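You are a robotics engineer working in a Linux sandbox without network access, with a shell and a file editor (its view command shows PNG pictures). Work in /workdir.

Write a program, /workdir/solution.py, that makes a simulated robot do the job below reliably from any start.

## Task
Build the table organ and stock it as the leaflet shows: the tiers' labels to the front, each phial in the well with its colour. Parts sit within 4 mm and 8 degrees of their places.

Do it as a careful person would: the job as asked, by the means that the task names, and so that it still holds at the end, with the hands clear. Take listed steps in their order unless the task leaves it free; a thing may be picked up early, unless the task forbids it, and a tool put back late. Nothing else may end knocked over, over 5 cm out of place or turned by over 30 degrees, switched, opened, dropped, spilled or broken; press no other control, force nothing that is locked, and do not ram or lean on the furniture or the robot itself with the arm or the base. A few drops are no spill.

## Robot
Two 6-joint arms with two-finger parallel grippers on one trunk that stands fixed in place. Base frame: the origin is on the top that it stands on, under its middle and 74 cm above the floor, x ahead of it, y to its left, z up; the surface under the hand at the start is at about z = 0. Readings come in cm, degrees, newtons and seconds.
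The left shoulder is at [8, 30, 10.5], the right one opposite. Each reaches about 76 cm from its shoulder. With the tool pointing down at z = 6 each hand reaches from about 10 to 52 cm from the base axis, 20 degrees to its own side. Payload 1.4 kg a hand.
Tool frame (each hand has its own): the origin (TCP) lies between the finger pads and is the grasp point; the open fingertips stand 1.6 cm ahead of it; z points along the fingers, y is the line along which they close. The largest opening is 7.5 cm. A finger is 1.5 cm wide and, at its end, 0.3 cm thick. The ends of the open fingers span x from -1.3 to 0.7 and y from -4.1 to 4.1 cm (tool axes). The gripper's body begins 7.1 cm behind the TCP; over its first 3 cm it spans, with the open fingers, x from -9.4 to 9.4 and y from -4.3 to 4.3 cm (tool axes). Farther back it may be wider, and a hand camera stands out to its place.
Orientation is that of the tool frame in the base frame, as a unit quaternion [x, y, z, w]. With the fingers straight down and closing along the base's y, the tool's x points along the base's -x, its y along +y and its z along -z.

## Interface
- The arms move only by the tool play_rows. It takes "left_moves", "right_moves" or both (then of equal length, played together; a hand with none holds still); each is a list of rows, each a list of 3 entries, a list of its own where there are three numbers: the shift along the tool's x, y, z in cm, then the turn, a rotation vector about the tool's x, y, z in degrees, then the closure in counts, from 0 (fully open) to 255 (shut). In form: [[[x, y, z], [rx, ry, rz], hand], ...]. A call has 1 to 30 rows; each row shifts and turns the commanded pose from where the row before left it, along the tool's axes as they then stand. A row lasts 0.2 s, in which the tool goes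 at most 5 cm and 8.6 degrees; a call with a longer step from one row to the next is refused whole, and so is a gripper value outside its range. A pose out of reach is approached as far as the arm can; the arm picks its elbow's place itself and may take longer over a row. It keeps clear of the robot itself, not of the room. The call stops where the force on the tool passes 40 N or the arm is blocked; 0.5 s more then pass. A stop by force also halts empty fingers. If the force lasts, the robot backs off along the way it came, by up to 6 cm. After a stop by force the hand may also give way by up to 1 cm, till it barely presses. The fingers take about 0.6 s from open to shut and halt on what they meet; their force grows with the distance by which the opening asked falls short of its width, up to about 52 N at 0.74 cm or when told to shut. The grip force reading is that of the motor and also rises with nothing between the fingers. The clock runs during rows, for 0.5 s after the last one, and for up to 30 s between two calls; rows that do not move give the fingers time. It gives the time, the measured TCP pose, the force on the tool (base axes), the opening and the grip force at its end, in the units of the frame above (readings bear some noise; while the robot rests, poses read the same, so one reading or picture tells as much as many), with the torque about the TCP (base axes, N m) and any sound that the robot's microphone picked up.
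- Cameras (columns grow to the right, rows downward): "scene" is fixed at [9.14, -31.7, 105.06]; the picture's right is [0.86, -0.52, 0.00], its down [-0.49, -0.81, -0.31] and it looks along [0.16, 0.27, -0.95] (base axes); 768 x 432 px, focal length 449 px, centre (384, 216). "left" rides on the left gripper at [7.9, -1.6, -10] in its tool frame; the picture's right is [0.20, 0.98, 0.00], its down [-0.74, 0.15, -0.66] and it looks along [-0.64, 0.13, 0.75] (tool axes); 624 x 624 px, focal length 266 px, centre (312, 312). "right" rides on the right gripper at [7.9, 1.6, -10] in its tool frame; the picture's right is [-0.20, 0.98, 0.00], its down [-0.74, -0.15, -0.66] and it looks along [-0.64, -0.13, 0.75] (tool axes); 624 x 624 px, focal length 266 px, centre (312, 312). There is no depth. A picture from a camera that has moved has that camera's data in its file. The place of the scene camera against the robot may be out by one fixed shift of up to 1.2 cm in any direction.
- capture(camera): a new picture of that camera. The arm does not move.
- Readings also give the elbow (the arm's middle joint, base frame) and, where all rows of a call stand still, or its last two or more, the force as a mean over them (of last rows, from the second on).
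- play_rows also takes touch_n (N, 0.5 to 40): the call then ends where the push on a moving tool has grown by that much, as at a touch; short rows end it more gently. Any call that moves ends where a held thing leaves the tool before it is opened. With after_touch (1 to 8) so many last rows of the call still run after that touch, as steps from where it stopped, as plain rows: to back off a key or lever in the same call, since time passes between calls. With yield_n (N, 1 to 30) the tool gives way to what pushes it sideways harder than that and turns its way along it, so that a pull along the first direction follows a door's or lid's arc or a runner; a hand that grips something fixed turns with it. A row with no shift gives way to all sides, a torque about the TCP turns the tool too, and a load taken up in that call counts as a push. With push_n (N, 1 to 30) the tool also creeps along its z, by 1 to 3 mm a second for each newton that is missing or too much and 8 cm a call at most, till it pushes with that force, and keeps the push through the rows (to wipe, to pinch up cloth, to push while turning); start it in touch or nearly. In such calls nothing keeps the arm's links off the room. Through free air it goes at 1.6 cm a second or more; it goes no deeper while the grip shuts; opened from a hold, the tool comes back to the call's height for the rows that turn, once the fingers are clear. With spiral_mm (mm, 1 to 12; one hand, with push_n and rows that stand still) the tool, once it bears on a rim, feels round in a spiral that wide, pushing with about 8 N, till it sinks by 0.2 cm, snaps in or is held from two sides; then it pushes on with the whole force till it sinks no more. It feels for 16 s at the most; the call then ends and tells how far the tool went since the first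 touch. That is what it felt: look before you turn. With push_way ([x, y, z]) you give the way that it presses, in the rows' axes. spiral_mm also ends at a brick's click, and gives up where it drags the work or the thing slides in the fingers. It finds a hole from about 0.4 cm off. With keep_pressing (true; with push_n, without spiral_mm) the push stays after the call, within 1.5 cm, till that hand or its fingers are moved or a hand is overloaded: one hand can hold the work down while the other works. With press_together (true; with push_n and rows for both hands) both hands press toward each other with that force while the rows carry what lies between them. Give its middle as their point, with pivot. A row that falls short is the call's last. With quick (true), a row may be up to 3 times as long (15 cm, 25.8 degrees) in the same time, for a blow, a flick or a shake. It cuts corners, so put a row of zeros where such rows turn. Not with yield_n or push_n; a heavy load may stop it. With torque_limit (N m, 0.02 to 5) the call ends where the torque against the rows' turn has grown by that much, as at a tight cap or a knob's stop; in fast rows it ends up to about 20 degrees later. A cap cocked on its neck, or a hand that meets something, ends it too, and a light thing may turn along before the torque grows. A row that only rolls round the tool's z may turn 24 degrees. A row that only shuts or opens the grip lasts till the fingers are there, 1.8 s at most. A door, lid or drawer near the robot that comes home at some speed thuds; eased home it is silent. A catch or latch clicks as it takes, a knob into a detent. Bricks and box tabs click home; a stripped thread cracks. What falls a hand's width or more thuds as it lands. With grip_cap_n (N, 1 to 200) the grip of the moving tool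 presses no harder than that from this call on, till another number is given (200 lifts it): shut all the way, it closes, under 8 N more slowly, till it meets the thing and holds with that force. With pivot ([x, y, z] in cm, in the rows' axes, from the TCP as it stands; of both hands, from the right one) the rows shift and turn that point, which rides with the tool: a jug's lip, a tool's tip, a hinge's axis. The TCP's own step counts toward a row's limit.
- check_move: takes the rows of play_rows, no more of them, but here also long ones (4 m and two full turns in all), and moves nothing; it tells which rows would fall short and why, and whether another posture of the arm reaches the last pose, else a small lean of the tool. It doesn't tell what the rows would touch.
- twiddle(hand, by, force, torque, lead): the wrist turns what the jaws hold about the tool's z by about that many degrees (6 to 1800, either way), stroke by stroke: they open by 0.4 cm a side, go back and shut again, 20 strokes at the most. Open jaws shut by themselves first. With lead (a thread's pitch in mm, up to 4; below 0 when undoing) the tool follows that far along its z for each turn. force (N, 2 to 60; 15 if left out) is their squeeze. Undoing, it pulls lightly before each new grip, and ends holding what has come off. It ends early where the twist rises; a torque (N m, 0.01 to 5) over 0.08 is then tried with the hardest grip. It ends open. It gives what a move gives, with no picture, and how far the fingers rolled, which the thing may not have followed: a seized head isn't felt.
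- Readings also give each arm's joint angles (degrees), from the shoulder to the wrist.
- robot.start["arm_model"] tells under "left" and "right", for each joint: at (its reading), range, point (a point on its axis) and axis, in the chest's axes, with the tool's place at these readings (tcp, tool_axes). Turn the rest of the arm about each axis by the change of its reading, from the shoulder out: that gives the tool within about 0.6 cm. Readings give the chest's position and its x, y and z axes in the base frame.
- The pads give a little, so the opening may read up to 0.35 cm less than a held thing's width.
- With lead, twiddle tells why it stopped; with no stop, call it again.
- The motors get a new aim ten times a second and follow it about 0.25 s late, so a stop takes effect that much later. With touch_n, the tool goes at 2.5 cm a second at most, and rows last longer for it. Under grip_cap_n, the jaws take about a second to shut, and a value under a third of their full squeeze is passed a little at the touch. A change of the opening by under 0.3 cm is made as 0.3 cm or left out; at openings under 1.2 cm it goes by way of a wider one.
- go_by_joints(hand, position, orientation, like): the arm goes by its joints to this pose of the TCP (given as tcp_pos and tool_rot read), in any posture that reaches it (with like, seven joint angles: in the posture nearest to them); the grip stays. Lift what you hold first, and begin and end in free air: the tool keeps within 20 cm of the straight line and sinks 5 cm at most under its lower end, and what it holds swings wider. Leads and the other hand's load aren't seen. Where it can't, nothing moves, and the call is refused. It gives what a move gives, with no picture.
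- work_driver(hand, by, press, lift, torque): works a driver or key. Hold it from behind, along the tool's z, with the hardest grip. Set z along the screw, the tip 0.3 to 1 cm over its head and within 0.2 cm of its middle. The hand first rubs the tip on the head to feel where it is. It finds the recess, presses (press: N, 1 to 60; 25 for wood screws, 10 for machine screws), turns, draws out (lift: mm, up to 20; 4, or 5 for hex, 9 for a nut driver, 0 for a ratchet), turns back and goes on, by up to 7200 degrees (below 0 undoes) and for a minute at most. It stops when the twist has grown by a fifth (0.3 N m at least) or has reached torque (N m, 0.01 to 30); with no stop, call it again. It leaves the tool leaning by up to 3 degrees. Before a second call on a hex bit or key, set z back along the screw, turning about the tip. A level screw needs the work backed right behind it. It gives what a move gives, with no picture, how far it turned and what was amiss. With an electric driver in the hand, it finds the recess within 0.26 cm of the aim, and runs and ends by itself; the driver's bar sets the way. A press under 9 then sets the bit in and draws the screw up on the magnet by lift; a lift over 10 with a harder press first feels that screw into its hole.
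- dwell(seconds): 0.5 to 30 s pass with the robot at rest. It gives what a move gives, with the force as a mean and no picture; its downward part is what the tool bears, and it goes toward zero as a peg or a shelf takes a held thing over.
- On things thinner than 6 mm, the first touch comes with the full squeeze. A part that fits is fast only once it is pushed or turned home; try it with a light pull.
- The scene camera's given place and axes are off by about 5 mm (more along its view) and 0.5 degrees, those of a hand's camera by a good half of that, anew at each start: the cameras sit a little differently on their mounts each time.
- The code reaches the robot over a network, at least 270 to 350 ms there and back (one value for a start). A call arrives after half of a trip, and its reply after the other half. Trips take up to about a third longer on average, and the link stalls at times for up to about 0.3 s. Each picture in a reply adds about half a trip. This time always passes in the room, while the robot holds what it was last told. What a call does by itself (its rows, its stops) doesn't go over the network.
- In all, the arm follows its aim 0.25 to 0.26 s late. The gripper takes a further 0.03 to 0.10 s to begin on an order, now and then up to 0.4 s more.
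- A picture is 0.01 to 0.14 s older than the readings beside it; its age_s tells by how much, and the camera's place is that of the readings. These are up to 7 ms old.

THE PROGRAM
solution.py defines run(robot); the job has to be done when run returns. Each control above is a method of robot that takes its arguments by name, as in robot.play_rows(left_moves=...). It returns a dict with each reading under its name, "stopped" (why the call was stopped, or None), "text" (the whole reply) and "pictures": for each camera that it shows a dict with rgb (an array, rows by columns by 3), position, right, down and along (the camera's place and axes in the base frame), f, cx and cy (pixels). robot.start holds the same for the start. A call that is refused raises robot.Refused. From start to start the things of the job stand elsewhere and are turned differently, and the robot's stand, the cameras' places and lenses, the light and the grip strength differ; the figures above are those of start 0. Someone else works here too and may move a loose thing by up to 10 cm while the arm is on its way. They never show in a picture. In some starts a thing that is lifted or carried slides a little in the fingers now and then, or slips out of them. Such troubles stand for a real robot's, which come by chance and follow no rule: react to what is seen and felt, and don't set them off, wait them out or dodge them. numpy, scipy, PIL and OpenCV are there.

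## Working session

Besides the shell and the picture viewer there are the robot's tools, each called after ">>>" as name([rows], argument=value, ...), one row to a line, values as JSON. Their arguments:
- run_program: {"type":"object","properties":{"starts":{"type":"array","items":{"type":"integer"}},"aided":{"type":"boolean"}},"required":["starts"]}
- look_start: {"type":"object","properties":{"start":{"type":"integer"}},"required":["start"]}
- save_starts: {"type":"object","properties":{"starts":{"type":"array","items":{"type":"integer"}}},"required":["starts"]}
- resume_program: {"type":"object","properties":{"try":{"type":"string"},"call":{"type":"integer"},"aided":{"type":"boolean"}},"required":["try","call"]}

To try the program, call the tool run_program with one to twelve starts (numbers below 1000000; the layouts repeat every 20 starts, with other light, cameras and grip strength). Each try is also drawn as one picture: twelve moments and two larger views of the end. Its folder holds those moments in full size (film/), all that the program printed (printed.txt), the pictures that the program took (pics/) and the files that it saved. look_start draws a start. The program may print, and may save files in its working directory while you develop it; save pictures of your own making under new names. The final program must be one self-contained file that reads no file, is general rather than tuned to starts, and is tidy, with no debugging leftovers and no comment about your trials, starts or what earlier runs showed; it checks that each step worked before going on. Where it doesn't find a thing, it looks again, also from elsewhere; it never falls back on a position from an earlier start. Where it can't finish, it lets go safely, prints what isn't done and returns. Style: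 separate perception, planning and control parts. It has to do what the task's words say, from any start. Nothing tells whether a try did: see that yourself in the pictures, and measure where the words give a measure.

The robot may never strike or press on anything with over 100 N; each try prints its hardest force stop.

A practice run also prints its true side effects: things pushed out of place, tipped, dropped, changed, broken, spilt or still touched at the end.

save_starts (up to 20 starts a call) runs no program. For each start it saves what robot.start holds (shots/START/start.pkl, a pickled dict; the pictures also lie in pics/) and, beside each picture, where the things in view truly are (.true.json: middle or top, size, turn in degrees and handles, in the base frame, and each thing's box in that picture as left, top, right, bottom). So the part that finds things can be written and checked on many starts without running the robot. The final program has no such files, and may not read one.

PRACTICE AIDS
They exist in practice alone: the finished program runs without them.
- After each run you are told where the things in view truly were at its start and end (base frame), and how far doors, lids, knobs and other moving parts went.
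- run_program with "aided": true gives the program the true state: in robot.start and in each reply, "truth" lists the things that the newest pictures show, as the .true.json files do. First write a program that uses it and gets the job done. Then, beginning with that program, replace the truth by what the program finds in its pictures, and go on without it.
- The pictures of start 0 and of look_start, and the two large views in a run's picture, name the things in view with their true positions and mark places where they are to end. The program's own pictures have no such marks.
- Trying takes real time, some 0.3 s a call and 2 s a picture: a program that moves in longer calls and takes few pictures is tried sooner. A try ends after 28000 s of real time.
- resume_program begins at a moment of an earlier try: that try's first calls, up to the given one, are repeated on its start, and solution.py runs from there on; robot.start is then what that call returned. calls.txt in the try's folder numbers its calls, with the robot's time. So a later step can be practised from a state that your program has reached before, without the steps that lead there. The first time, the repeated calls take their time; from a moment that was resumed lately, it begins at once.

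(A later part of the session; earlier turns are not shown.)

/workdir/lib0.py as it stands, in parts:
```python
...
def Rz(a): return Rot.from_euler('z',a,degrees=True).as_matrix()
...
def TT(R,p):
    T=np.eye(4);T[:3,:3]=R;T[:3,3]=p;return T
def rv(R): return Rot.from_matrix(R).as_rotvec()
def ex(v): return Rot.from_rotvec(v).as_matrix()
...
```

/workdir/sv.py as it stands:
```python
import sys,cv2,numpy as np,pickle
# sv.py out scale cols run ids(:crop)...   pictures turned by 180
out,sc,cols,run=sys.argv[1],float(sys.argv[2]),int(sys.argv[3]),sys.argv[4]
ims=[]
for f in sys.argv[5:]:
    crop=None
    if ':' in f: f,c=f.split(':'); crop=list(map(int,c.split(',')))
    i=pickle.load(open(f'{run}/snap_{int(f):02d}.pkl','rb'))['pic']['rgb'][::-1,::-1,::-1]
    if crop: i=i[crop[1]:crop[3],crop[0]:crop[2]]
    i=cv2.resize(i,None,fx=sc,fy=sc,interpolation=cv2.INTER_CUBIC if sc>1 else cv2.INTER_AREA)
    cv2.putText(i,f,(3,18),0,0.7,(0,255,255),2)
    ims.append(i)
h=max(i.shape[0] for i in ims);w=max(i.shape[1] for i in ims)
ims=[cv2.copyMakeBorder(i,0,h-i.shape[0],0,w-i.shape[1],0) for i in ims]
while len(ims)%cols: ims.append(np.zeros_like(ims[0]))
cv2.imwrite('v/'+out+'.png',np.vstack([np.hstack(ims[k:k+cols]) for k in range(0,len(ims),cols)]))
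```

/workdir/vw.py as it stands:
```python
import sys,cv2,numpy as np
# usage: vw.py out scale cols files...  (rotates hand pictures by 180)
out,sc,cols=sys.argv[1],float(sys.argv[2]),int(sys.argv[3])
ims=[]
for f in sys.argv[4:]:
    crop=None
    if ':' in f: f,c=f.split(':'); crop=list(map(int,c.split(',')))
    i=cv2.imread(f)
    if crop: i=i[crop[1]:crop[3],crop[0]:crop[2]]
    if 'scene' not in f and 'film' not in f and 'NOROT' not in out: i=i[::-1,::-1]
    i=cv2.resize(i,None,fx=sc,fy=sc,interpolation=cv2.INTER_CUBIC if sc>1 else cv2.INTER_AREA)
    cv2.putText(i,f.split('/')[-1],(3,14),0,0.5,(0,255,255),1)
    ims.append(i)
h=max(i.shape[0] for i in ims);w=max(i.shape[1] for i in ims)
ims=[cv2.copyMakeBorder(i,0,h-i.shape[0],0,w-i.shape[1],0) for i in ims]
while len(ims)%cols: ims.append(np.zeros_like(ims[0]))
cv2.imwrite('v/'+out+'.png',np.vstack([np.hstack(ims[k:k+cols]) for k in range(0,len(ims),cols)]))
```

View /workdir/v/a.png

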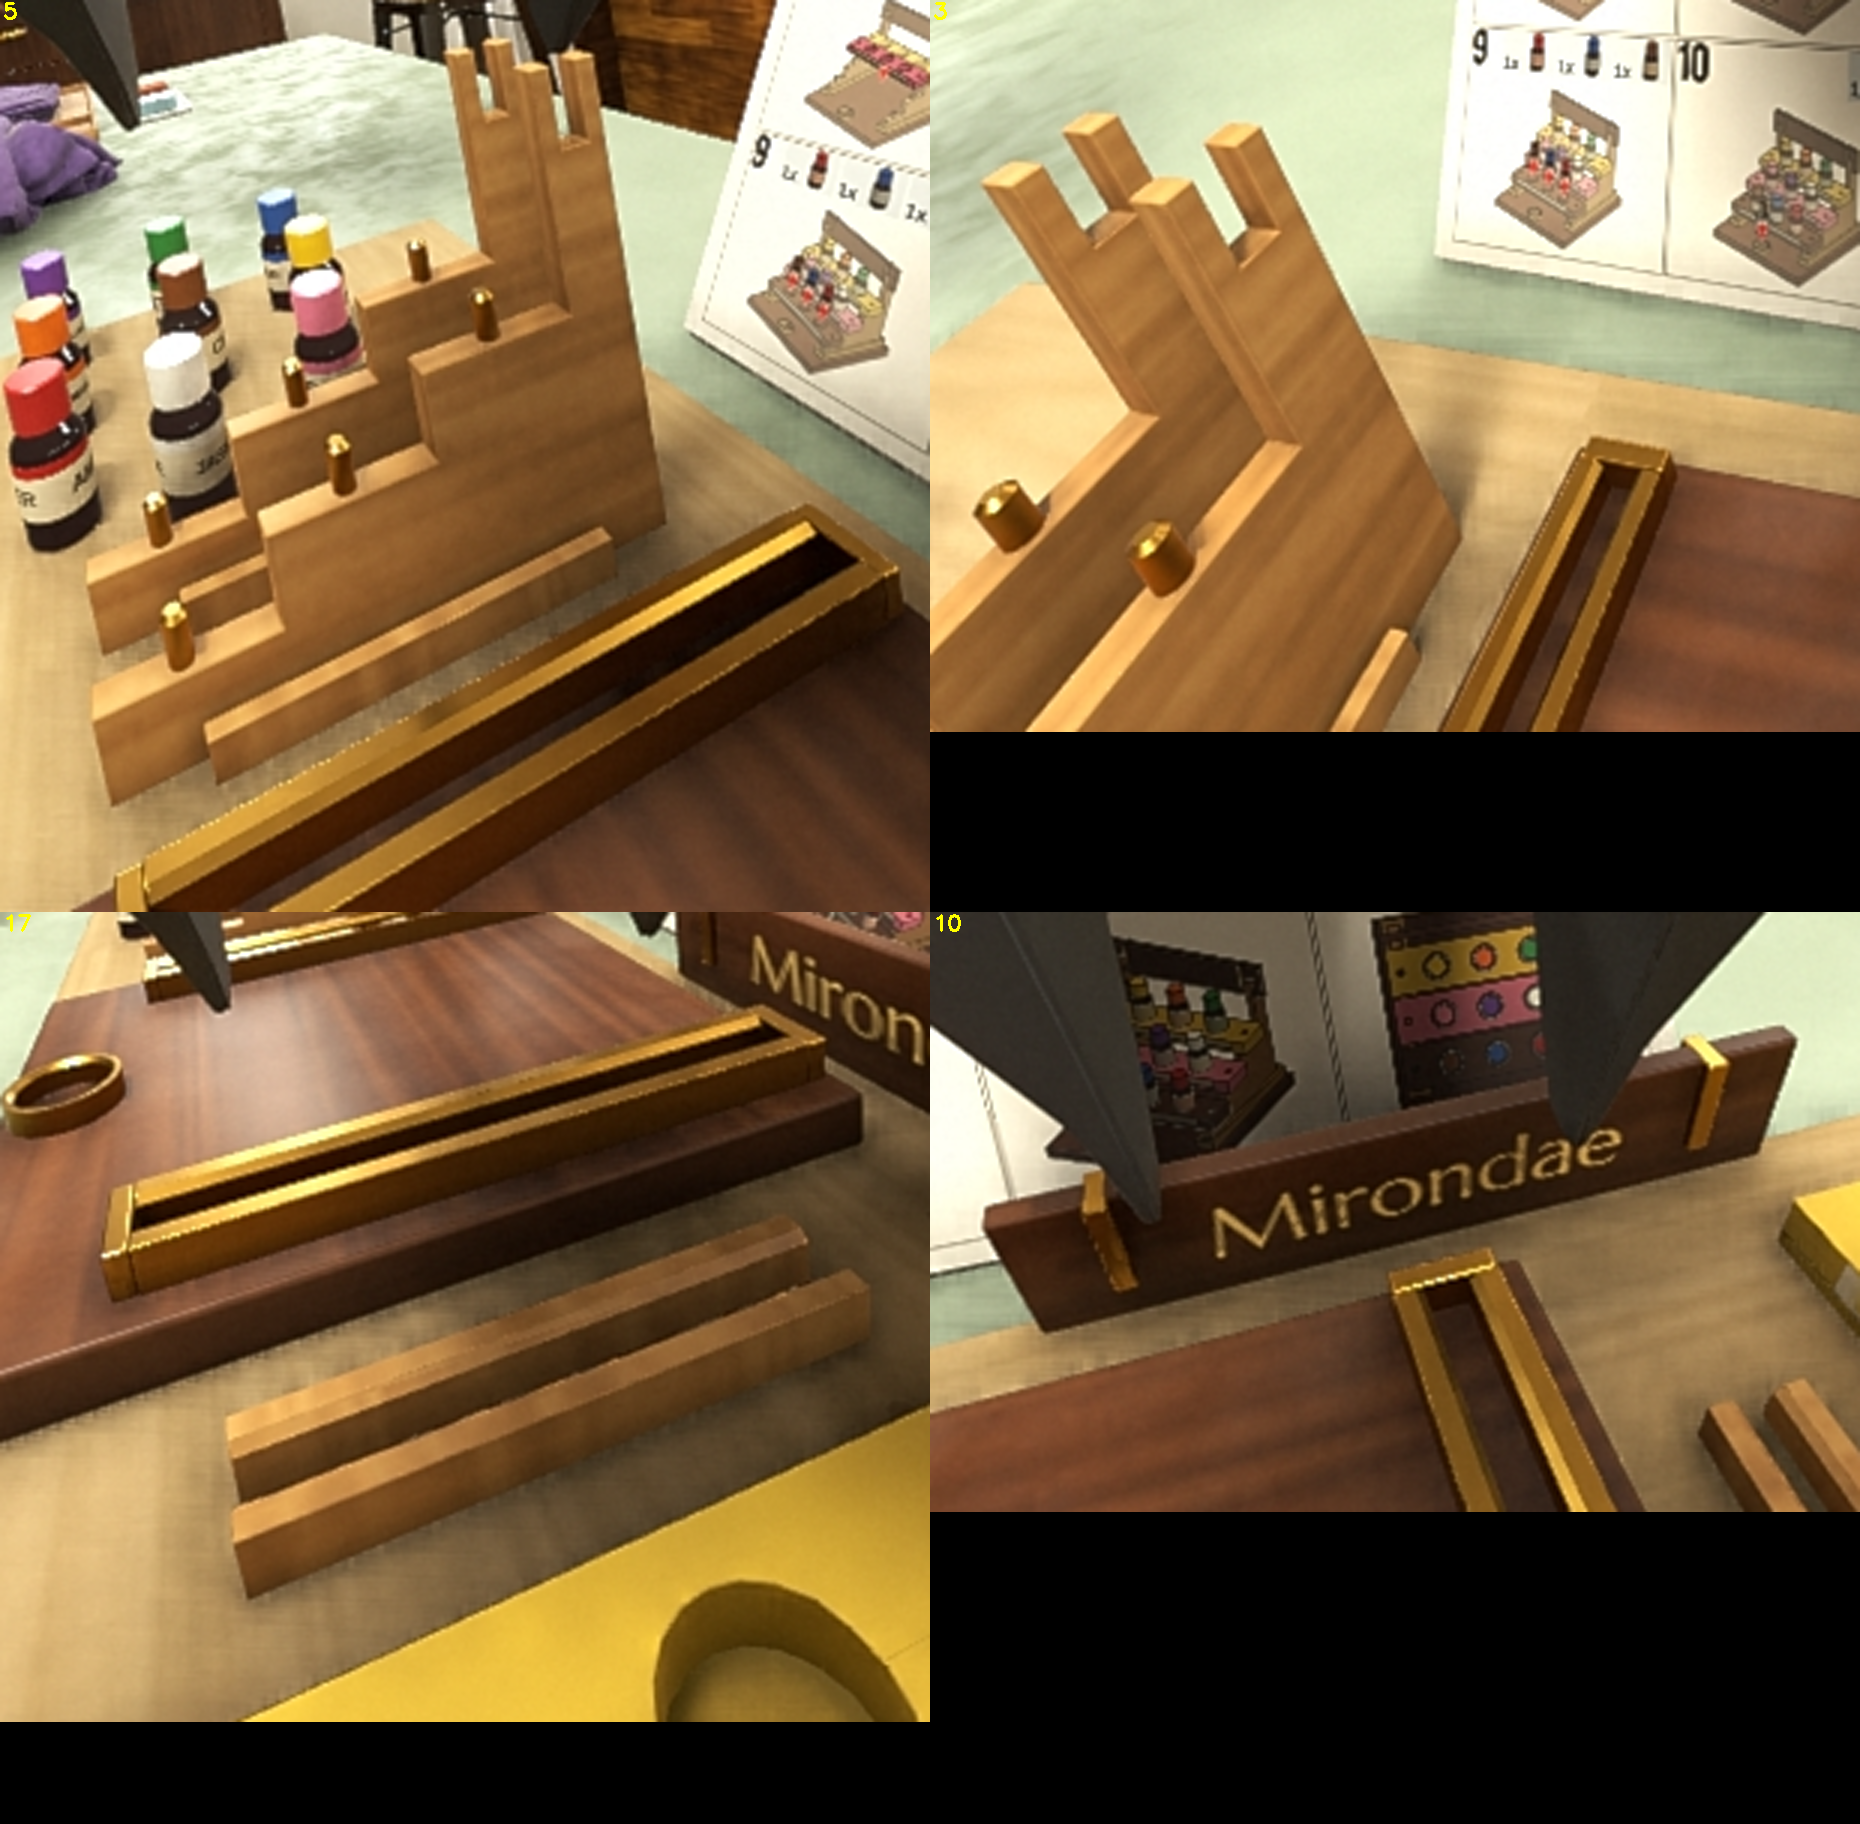

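```bash
cd /workdir; cat > g1.py <<'E'
from lib0 import *
from scipy.optimize import least_squares
def load(i,run='runs/004_start4'):
    d=pickle.load(open(f'{run}/snap_{i:02d}.pkl','rb'));c=d['pic']
    return TT(Rot.from_matrix(np.array([c['right'],c['down'],c['along']]).T).as_matrix(),c['position']),c['f']
def px(u,v,x0,y0,s): return np.array([624-(x0+u/s),624-(y0+v/s)])
def proj(C,f,P):
    Q=(np.array(P,float)-C[:3,3])@C[:3,:3];return 312+f*Q[...,:2]/Q[...,2:]
def pnp(i,o,pts):
    C,f=load(i);P=np.array([p for p,_ in pts],float);U=np.array([px(*u,*o) for _,u in pts])
    mk=lambda x:TT(ex(x[3:])@C[:3,:3],C[:3,3]+x[:3])
    s=least_squares(lambda x:np.r_[(proj(mk(x),f,P)-U).ravel(),x[:3]/1,x[3:]/.08],np.zeros(6))
    print(i,'corr',s.x[:3].round(2),np.degrees(s.x[3:]).round(2),'res',s.fun[:-6].round(1))
    C=mk(s.x)
    def back(u,ax,val):
        d=C[:3,:3]@np.r_[(px(*u,*o)-312)/f,1];return (C[:3,3]+d*(val-C[ax,3])/d[ax]).round(2)
    return back
b=pnp(5,(200,320,3),[((26,5,1.2),(112,804)),((43,5,1.2),(665,522)),((43,5,16.2),(592,55)),((26,9.5,1.2),(103,655)),((43,9.5,16.2),(509,42))])
for u in [(94,714),(284,630),(268,540),(438,460),(424,377),(571,314),(526,72),(547,68),(559,152),(589,145),(570,59)]: print(b(u,1,5))
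print('pins');
for u in [(181,660),(174,606),(343,485),(337,437),(487,333),(481,291)]: print(b(u,1,5.5))
print('rack',b((219,786),2,1.2),b((617,574),2,1.2))
print('chan top',b((803,505),2,4),b((897,568),2,4),b((116,877),2,4))
b=pnp(10,(170,260,3),[((47.3,-7.9,5.6),(985-930,1225-912)),((47.3,-7.9,1.2),(1046-930,1332-912)),((47.3,-28.7,5.6),(1796-930,1040-912)),((47.3,-28.7,1.2),(1760-930,1151-912))])
for u in [(1085,1215),(1105,1211),(1118,1290),(1138,1286),(1707,1069),(1727,1064),(1690,1149),(1707,1146)]: print(b((u[0]-930,u[1]-912),0,47.0))
print(b((1389-930,1273-912),2,4),b((1491-930,1249-912),2,4),b((1520-930,1261-912),2,2.8))
E
python3 g1.py;  python3 sv.py a 3 2 runs/004_start4 20:100,380,410,624 21:400,400,624,624 13:160,330,480,560 14:140,380,540,624
```

```text
5 corr [-1.03 -0.87  0.39] [ 0.66  2.11 -0.48] res [ 0.1 -0.3  0.  -0.   0.5 -0.2 -0.1  0.2 -0.6  0.4]
[26.07  5.    3.64]
[30.92  5.    3.49]
[30.98  5.    6.03]
[36.    5.    6.19]
[36.03  5.    8.66]
[40.92  5.    8.8 ]
[40.77  5.   16.24]
[41.47  5.   16.19]
[41.41  5.   13.66]
[42.46  5.   13.59]
[42.28  5.   16.27]
pins
[28.26  5.5   3.52]
[28.37  5.5   4.99]
[33.31  5.5   6.25]
[33.4   5.5   7.63]
[38.37  5.5   8.88]
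[38.41  5.5  10.17]
rack [28.55  4.14  1.2 ] [40.56  4.22  1.2 ]
chan top [44.48  0.9   4.  ] [44.65 -1.52  4.  ] [26.43  0.87  4.  ]
10 corr [-0.78  0.12  0.9 ] [ 2.51  0.02 -1.99] res [ 0.2 -0.1 -0.4  0.1 -0.6  0.8  0.8 -0.9]
[ 47.   -10.15   5.49]
[ 47.   -10.6    5.47]
[ 47.   -10.12   2.56]
[ 47.   -10.61   2.52]
[ 47.   -25.9    5.53]
[ 47.   -26.46   5.54]
[ 47.   -26.03   2.56]
[ 47.   -26.57   2.5 ]
[ 44.46 -16.64   4.  ] [ 44.41 -19.09   4.  ] [ 44.7  -19.99   2.8 ]
```

View /workdir/v/a.png

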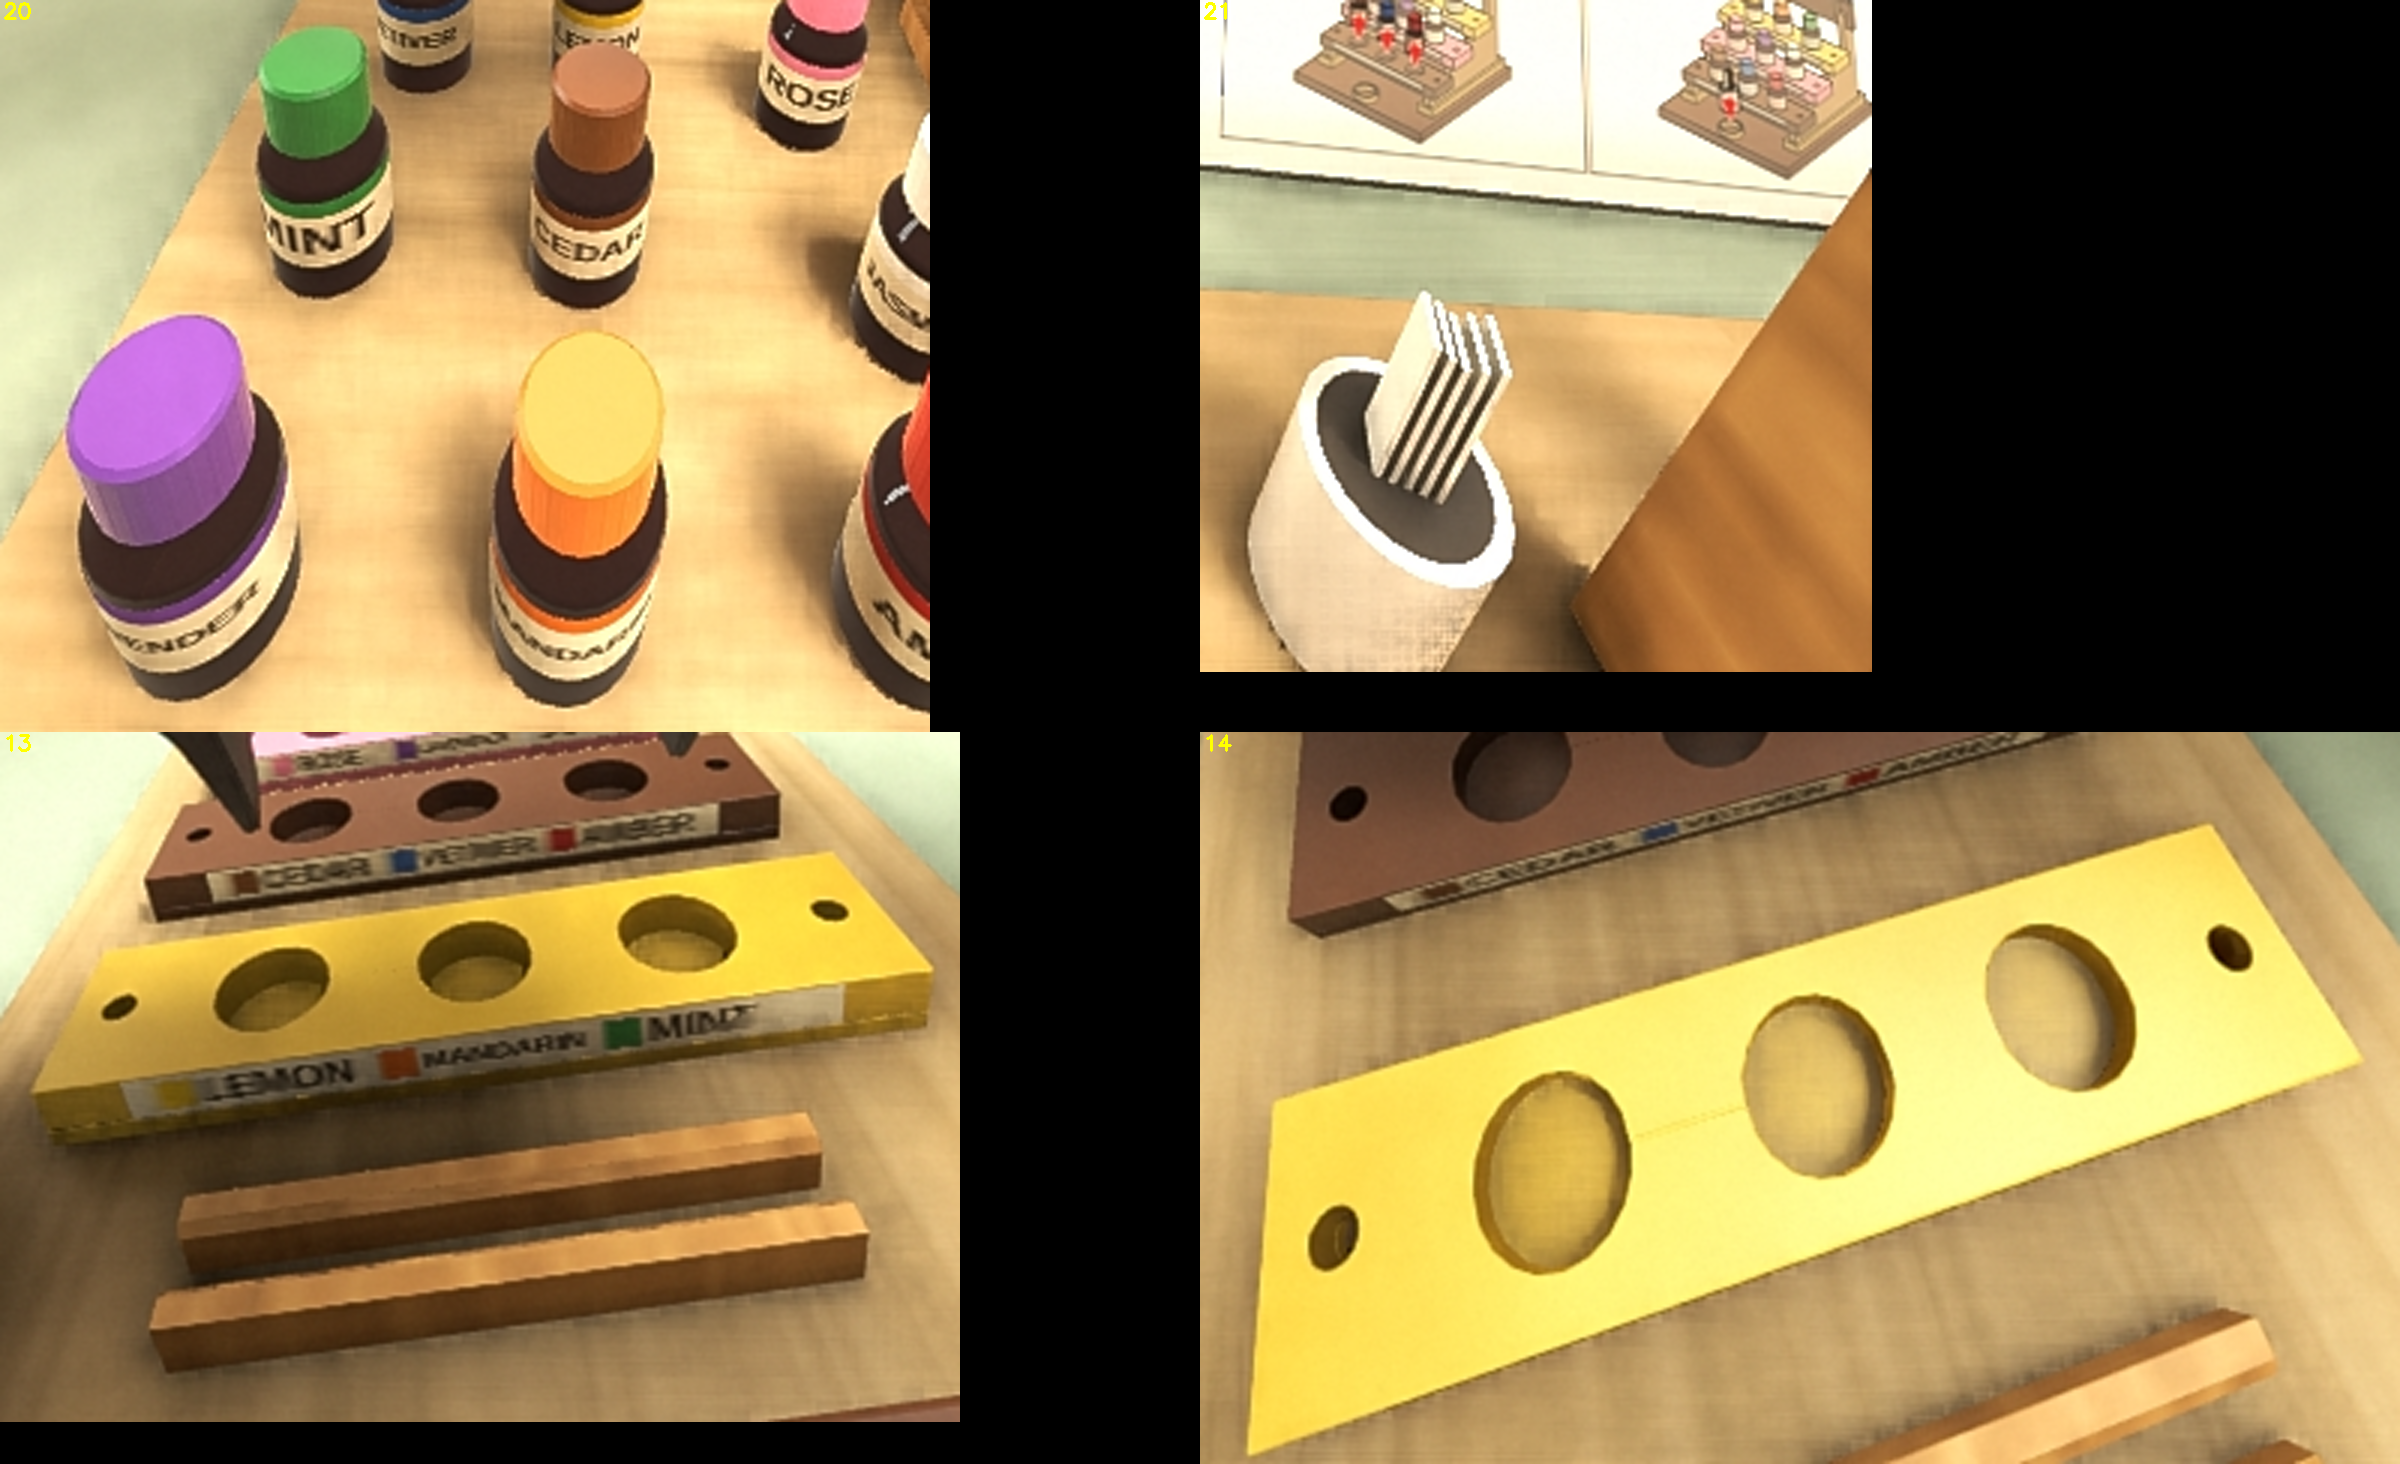

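```bash
cd /workdir; cat > geo.py <<'E'
# development: parametric models + multi-view edge fit
from lib0 import *
import sys,json,os
G0=dict(pl_h=1.6,pl_x=11.5,pl_y=11.,ch_y=8.8,ch_w=1.2,ch_in=0.6,ch_top=0.9,ch_cz=2.3,ch_x0=-7.2,ch_x1=11.1,ch_e=0.55,ch_h=2.8,ring_x=-8.8,ring_ri=1.55,ring_ro=1.85,ring_h=2.2,
 s_x1=-3.55,s_x2=1.5,s_x3=6.35,s_z1=2.4,s_z2=4.9,s_z3=7.5,s_a=7.0,s_b=7.9,s_zs=12.4,s_t=.5,s_l=8.5,s_h=15.,pin1=-6.1,pin2=-1.1,pin3=3.9,pin_r=.3,pin_h=1.2,
 c_l=10.4,c_t=.35,c_h=4.3,c_b0=7.6,c_b1=8.1,c_bz=1.3,c_bt=.7,c_bh=4.4,
 t_l=10.,t_w=2.3,t_h=1.7,t_hx=8.8,t_hr=.42,t_wx=4.8,t_wr=1.5,
 p_r=1.35,p_z0=.1,p_z1=3.6,p_cr=1.0,p_c0=4.5,p_c1=5.9,p_l0=.9,p_l1=3.1,
 o_r=1.4,o_ri=1.15,o_h=3.6,
 b_x0=20.5,b_x1=48.5,b_y0=-49.5,b_y1=31.5)
class Shape:
    def __init__(s): s.P=[];s.D=[];s.box=[];s.cyl=[];s.sil=[]
    def seg(s,a,b,n):
        a,b=np.array(a,float),np.array(b,float);t=(np.arange(n)+.5)/n
        s.P.append(a+t[:,None]*(b-a));s.D.append(np.tile((b-a)/np.linalg.norm(b-a),(n,1)))
    def loop(s,pts,ns):
        for i,n in enumerate(ns):
            if n: s.seg(pts[i],pts[(i+1)%len(pts)],n)
    def rect(s,x0,x1,y0,y1,z,nx,ny): s.loop([(x0,y0,z),(x1,y0,z),(x1,y1,z),(x0,y1,z)],[nx,ny,nx,ny])
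    def block(s,x0,x1,y0,y1,z0,z1,nx,ny,nz,solid=True):
        s.rect(x0,x1,y0,y1,z0,nx,ny);s.rect(x0,x1,y0,y1,z1,nx,ny)
        for x in (x0,x1):
            for y in (y0,y1):
                if nz:s.seg((x,y,z0),(x,y,z1),nz)
        if solid: s.box.append([(x0,y0,z0),(x1,y1,z1)])
    def circ(s,x,y,z,r,n):
        a=np.arange(n)*2*np.pi/n
        s.P.append(np.c_[x+r*np.cos(a),y+r*np.sin(a),np.full(n,z)]);s.D.append(np.c_[-np.sin(a),np.cos(a),0*a])
    def rod(s,x,y,r,z0,z1,n):
        s.cyl.append((x,y,r,z0,z1))
        for t in (np.arange(n)+.5)/n:
            for k in (-1,1): s.sil.append((x,y,z0+t*(z1-z0),k*r))
    def done(s):
        s.P=np.vstack(s.P);s.D=np.vstack(s.D);s.box=np.array(s.box).reshape(-1,2,3);s.cyl=np.array(s.cyl).reshape(-1,5);s.sil=np.array(s.sil).reshape(-1,4);return s
    def samples(s,c):
        if not len(s.sil): return s.P,s.D
        v=c[:2]-s.sil[:,:2];d=np.linalg.norm(v,axis=1)[:,None];v/=d;r=s.sil[:,3:];k=np.clip(np.abs(r)/d,0,1)
        xy=s.sil[:,:2]+np.abs(r)*k*v+r*np.sqrt(1-k*k)*v[:,::-1]*[1,-1]
        return np.vstack([s.P,np.c_[xy,s.sil[:,2]]]),np.vstack([s.D,np.tile([0,0,1.],(len(xy),1))])
    def hides(s,c,P,e=.04):
        d=P-c;hit=np.zeros(len(P),bool);tm=1-.1/np.linalg.norm(d,axis=1)[:,None]
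        with np.errstate(all='ignore'):
            if len(s.box):
                a=(s.box[None,:,0]+e-c)/d[:,None];b=(s.box[None,:,1]-e-c)/d[:,None]
                t0=np.minimum(a,b).max(2);t1=np.maximum(a,b).min(2)
                hit|=((t0<t1)&(t0<tm)&(t1>0)).any(1)
            if len(s.cyl):
                o=c[:2]-s.cyl[:,:2];A=(d[:,:2]**2).sum(1)[:,None];B=d[:,:2]@o.T;Cc=(o**2).sum(1)-(s.cyl[:,2]-e)**2
                q=np.sqrt(B*B-A*Cc);za=(s.cyl[:,3]+e-c[2])/d[:,2:];zb=(s.cyl[:,4]-e-c[2])/d[:,2:]
                t0=np.maximum((-B-q)/A,np.minimum(za,zb));t1=np.minimum((-B+q)/A,np.maximum(za,zb))
                hit|=((t0<t1)&(t0<tm)&(t1>0)).any(1)
        return hit
def shapes(g):
    g=type('g',(),g);S={}
    s=Shape();s.block(-g.pl_x,g.pl_x,-g.pl_y,g.pl_y,0,g.pl_h,30,30,2)
    for y in (-g.ch_y,g.ch_y):
        s.block(g.ch_x0,g.ch_x1,y-g.ch_w,y+g.ch_w,g.pl_h,g.ch_h,20,5,2,False)
        s.rect(g.ch_x0+g.ch_e,g.ch_x1-g.ch_e,y-g.ch_in,y+g.ch_in,g.ch_cz,20,0)
        s.rect(g.ch_x0+g.ch_e,g.ch_x1-g.ch_e,y-g.ch_in,y+g.ch_in,g.ch_h,0,3)
        for k in(-1,1):
            s.box.append(np.sort([(g.ch_x0,y+k*g.ch_in,g.pl_h),(g.ch_x1,y+k*g.ch_w,g.ch_cz)],0))
            s.box.append(np.sort([(g.ch_x0,y+k*g.ch_top,g.pl_h),(g.ch_x1,y+k*g.ch_w,g.ch_h)],0))
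        for x in(g.ch_x0,g.ch_x1-g.ch_e): s.box.append([(x,y-g.ch_w,g.pl_h),(x+g.ch_e,y+g.ch_w,g.ch_h)])
    s.circ(g.ring_x,0,g.ring_h,g.ring_ri,24);s.circ(g.ring_x,0,g.ring_h,g.ring_ro,24);s.circ(g.ring_x,0,g.pl_h,g.ring_ro,24);s.cyl.append((g.ring_x,0,g.ring_ro,g.pl_h,g.ring_h))
    S['plinth']=s.done()
    s=Shape();pr=[(-g.s_l,0),(-g.s_l,g.s_z1),(g.s_x1,g.s_z1),(g.s_x1,g.s_z2),(g.s_x2,g.s_z2),(g.s_x2,g.s_z3),(g.s_x3,g.s_z3),(g.s_x3,g.s_h),(g.s_a,g.s_h),(g.s_a,g.s_zs),(g.s_b,g.s_zs),(g.s_b,g.s_h),(g.s_l,g.s_h),(g.s_l,0)]
    for y in(-g.s_t,g.s_t): s.loop([(x,y,z) for x,z in pr],[4,8,4,8,4,8,12,2,4,2,4,2,20,20])
    for x,z in pr: s.seg((x,-g.s_t,z),(x,g.s_t,z),2)
    for x0,x1,z in[(-g.s_l,g.s_l,g.s_z1),(g.s_x1,g.s_l,g.s_z2),(g.s_x2,g.s_l,g.s_z3),(g.s_x3,g.s_l,g.s_zs),(g.s_x3,g.s_a,g.s_h),(g.s_b,g.s_l,g.s_h)]: s.box.append([(x0,-g.s_t,0),(x1,g.s_t,z)])
    for x,z in((g.pin1,g.s_z1),(g.pin2,g.s_z2),(g.pin3,g.s_z3)): s.rod(x,0,g.pin_r,z,z+g.pin_h,4);s.circ(x,0,z,g.pin_r,8)
    S['side']=s.done()
    s=Shape();s.block(-g.c_t,g.c_t,-g.c_l,g.c_l,0,g.c_h,2,30,8)
    for k in(-1,1): s.block(-g.c_bt,g.c_bt,*sorted([k*g.c_b0,k*g.c_b1]),g.c_bz,g.c_bh,3,1,6)
    S['crest']=s.done()
    s=Shape();s.block(-g.t_w,g.t_w,-g.t_l,g.t_l,0,g.t_h,8,30,3)
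    for k in(-1,1): s.circ(0,k*g.t_hx,g.t_h,g.t_hr,12)
    for k in(-1,0,1): s.circ(0,k*g.t_wx,g.t_h,g.t_wr,24)
    S['tier']=s.done()
    s=Shape();s.rod(0,0,g.p_r,g.p_z0,g.p_z1,8);s.rod(0,0,g.p_cr,g.p_c0,g.p_c1,4);s.cyl.append((0,0,g.p_cr,g.p_z1-.2,g.p_c0+.2))
    for z,r in((g.p_z0,g.p_r),(g.p_l0,g.p_r),(g.p_c0,g.p_cr),(g.p_c1,g.p_cr)): s.circ(0,0,z,r,20)
    S['phial']=s.done()
    s=Shape();s.rod(0,0,g.o_r,0,g.o_h,8)
    for z,r in((0,g.o_r),(g.o_h,g.o_r),(g.o_h,g.o_ri)): s.circ(0,0,z,r,20)
    S['pot']=s.done()
    s=Shape();s.rect(g.b_x0,g.b_x1,g.b_y0,g.b_y1,1.2,40,100);S['board']=s.done()
    return S
def things(truth):
    o=[('board',np.eye(4))];seen=False
    for t in truth:
        k=[k for k in('plinth','side','crest','tier','phial','pot') if k in t['name']][0]
        if t['tilt']: continue
        o.append((k,TT(Rz(t['yaw']+90),[*t['centre'][:2],t['foot_top_z'][0]])));seen|=k=='plinth'
        if k=='side': sd=min(t['centre'][1],locals().get('sd',99)),t['centre'][0];sd,sx=sd
    if not seen:o.append(('plinth',TT(np.eye(3),[sx-1,sd-14.5,1.2])))
    o[0][1][:2,3]=sx-34.5,sd-5.5
    return o
def campose(c): return TT(Rot.from_matrix(np.array([c['right'],c['down'],c['along']]).T).as_matrix(),c['position'])
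def allsamples(S,th,C):
    P=[];D=[]
    for k,T in th:
        p,d=S[k].samples((C[:3,3]-T[:3,3])@T[:3,:3]);P.append(p@T[:3,:3].T+T[:3,3]);D.append(d@T[:3,:3].T)
    return np.vstack(P),np.vstack(D)
def proj(C,f,P):
    Q=(P-C[:3,3])@C[:3,:3];return 311.5+f*Q[...,:2]/np.maximum(Q[...,2:],.5)
def visible(S,th,C,f,mask):
    P,D=allsamples(S,th,C);u=proj(C,f,P);ok=(u>4).all(1)&(u<619).all(1)
    ok[ok]=mask[u[ok,1].astype(int),u[ok,0].astype(int)]
    for k,T in th:
        ok[ok]=~S[k].hides((C[:3,3]-T[:3,3])@T[:3,:3],(P[ok]-T[:3,3])@T[:3,:3])
    t=proj(C,f,P+.01*D)-u;t/=np.linalg.norm(t,axis=1)[:,None]+1e-9
    return ok,P,u,t[:,::-1]*[1,-1]
def peaks(img,u,n,R):
    o=np.arange(-R-1,R+1.01,.5);t=n[:,::-1]*[1,-1];pr=0
    for k in(-1,0,1):
        q=(u[:,None]+o[None,:,None]*n[:,None]+k*t[:,None]).astype(np.float32)
        pr=pr+cv2.remap(img,q[...,0],q[...,1],cv2.INTER_LINEAR,borderMode=cv2.BORDER_REPLICATE)/3
    g=np.linalg.norm(pr[:,2:]-pr[:,:-2],axis=2);m=np.linalg.norm(pr[:,1:-1],axis=2)
    a,b,c=g[:,:-2],g[:,1:-1],g[:,2:];pk=(b>=a)&(b>c)
    off=o[2:-2]+.25*(a-c)/np.minimum(a-2*b+c,-1e-6)*pk
    st=b/(m[:,1:-1]+40);st=np.where(pk,st**2/(st**2+.06**2),0)
    i=np.argsort(-st,1)[:,:5];return np.take_along_axis(off,i,1),np.take_along_axis(st,i,1)
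def match(off,st,r,sig):
    w=st*np.exp(-.5*((off-r[:,None])/sig)**2);W=w.sum(1)
    return (w*off).sum(1)/(W+1e-9),W/(W+.25)
def move(C,x): return TT(ex(x[3:])@C[:3,:3],C[:3,3]+x[:3])
def camjac(C,f,P,n):
    u=proj(C,f,P);return np.stack([((proj(move(C,np.eye(6)[i]*1e-4),f,P)-u)*n).sum(1)/1e-4 for i in range(6)],1)
def fitcam(img,S,th,C,f,mask,sigs=(5,4,3,2,1.5,1,.7)):
    for sig in sigs:
        ok,P,u,n=visible(S,th,C,f,mask);P,u,n=P[ok],u[ok],n[ok]
        off,st=peaks(img,u,n,int(2.5*sig+2));Jm=camjac(C,f,P,n);x=np.zeros(6)
        for it in range(8):
            m,w=match(off,st,Jm@x,sig);x=np.linalg.solve(Jm.T@(Jm*w[:,None])+np.diag([4,4,4,1e3,1e3,1e3]),Jm.T@(w*m))
        C=move(C,x)
    return C,w.mean()
def search(img,S,th,C,f,mask,R=30):
    I=cv2.GaussianBlur(np.log(img+25),(0,0),1.5);gx=cv2.Sobel(I,-1,1,0)/8;gy=cv2.Sobel(I,-1,0,1)/8
    E=[]
    for a in np.arange(8)*np.pi/8:
        e=np.linalg.norm(gx*np.cos(a)+gy*np.sin(a),axis=2)-np.linalg.norm(gy*np.cos(a)-gx*np.sin(a),axis=2);E.append(np.pad(np.tanh(np.maximum(e,0)/.04)*mask,R+1).astype(np.float32))
    E=np.array(E);ok,P,u,n=visible(S,th,C,f,mask);P,n=P[ok][::2],n[ok][::2];b=np.round(np.arctan2(n[:,1],n[:,0])/np.pi*8).astype(int)%8
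    W=np.lib.stride_tricks.sliding_window_view(E,(2*R+1,2*R+1),(1,2));out=[]
    for roll in(-3,-1.5,0,1.5,3):
        for dz in(-1,0,1):
            C2=C@TT(Rz(roll),[0,0,dz]);v=np.clip(np.round(proj(C2,f,P)).astype(int),0,623)+1
            sc=W[b,v[:,1],v[:,0],::2,::2].mean(0);j,i=np.unravel_index(sc.argmax(),sc.shape);out.append((sc.max(),C2,2*i-R,2*j-R))
    out.sort(key=lambda t:-t[0]);res=[]
    uc=np.median(proj(C,f,P),0)
    for s,C2,dx,dy in out[:4]:
        a=np.r_[(uc-311.5)/f,1];c=np.r_[(uc+[dx,dy]-311.5)/f,1];a/=np.linalg.norm(a);c/=np.linalg.norm(c)
        res.append(fitcam(img,S,th,C2@TT(ex(np.cross(c,a)),[0,0,0]),f,mask))
    return max(res,key=lambda t:t[1])
def draw(img,S,th,C,f,mask,sc=2):
    ok,P,u,n=visible(S,th,C,f,mask);im=cv2.resize(img.astype(np.uint8)[:,:,::-1],None,fx=sc,fy=sc,interpolation=cv2.INTER_CUBIC)
    for p in u[ok]: cv2.circle(im,tuple(np.round(((p+.5)*sc-.5)*8).astype(int)),10,(255,255,0),-1,cv2.LINE_AA,3)
    return im[::-1,::-1].copy()
def gripmask(h):
    ims=np.array([pickle.load(open(f'shots/{s}/start.pkl','rb'))['pictures'][h]['rgb'] for s in range(20)]).astype(float)
    m=np.median(ims,0);dark=(m.max(2)<120)&(m.max(2)-m.min(2)<14);dark[:255]=0
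    dark=cv2.morphologyEx(dark.astype(np.uint8),cv2.MORPH_OPEN,np.ones((3,3)));dark[440:]=1
    return cv2.dilate(dark,np.ones((19,19)))==0
if __name__=='__main__':
    run=sys.argv[1];S=shapes(json.load(open('G.json')) if os.path.exists('G.json') else G0);M={h:gripmask(h) for h in('left','right')};out={};ims=[]
    for i in range(int(sys.argv[2])):
        d=pickle.load(open(f'{run}/snap_{i:02d}.pkl','rb'));img=cv2.GaussianBlur(d['pic']['rgb'].astype(np.float32),(0,0),.6);C0=campose(d['pic'])
        th=things(pickle.load(open(f'{run}/snap_00.pkl','rb'))['truth'])
        C,q=search(img,S,th,C0,d['pic']['f'],M[d['h']]);out[i]=C
        print(i,d['h'],round(q,2),(C[:3,3]-C0[:3,3]).round(2),np.degrees(rv(C[:3,:3]@C0[:3,:3].T)).round(2))
        cv2.imwrite(f'v/fit{i}.png',draw(img,S,th,C,d['pic']['f'],M[d['h']])[400:])
    pickle.dump(out,open(f'{run}/cams.pkl','wb'))
E
time python3 geo.py runs/004_start4 28; python3 vw.py NOROT 0.75 2 v/fit{2,5,11,14,20,24}.png
```

```text
0 left 0.55 [-0.19 -0.15  0.11] [-0.65  1.09 -1.24]
1 right 0.59 [-0.89  0.34  0.51] [ 2.75 -1.08 -1.72]
2 right 0.62 [-1.05  0.19  0.49] [ 2.25  0.87 -1.48]
3 right 0.61 [-1.07  0.14  0.44] [ 2.35  0.71 -1.29]
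4 right 0.6 [-0.98 -0.52  0.32] [ 1.09  2.04 -1.03]
5 right 0.6 [-0.99 -0.73  0.23] [ 0.83  2.13 -0.54]
6 right 0.59 [-1.24 -0.56  0.25] [ 1.11  1.91 -0.78]
7 right 0.58 [-0.95 -0.54  0.39] [ 0.89  1.34 -2.33]
8 right 0.59 [-0.55  0.37  0.71] [ 1.8  -0.27 -2.54]
9 right 0.56 [-0.46  0.41  0.71] [ 1.5   0.26 -2.7 ]
10 right 0.6 [-0.61  0.23  0.7 ] [ 2.29 -0.24 -2.37]
11 right 0.58 [-0.77  0.19  0.55] [ 1.54  0.32 -2.88]
12 right 0.62 [0.42 0.19 1.02] [ 2.02 -1.38 -2.52]
13 right 0.59 [0.46 0.42 0.76] [ 2.02 -1.8  -2.55]
14 right 0.53 [ 0.7  -0.32  1.17] [ 1.61 -1.53 -2.78]
15 right 0.59 [-0.55  0.28  0.57] [ 1.89 -1.22 -2.8 ]
16 right 0.61 [-1.06 -0.83  0.29] [ 1.78  0.25 -2.63]
17 right 0.6 [-1.11 -0.88  0.3 ] [ 1.75  0.76 -2.28]
18 right 0.6 [-0.71  0.29  0.43] [ 2.7  -1.38 -1.68]
19 left 0.53 [-0.17  0.2   0.02] [-0.65  1.13 -1.42]
20 left 0.58 [-0.07  0.23  0.02] [-0.42  1.55 -1.42]
21 left 0.55 [-0.77  0.37 -0.66] [-1.35 -2.63 -2.59]
22 left 0.62 [-0.13  0.26 -0.02] [-0.1   1.1  -1.46]
23 left 0.66 [-0.1   0.32  0.02] [ 0.46  1.19 -1.7 ]
24 left 0.63 [-0.09  0.36  0.  ] [ 0.32  1.28 -1.37]
25 left 0.63 [-0.31  0.36 -0.12] [ 0.79  1.07 -1.67]
26 left 0.65 [-0.1   0.37 -0.08] [ 1.    0.65 -1.55]
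27 left 0.59 [-0.21  0.04  0.06] [-0.54  1.21 -1.49]
real	0m19.817s
user	0m19.089s
sys	0m0.787s
```

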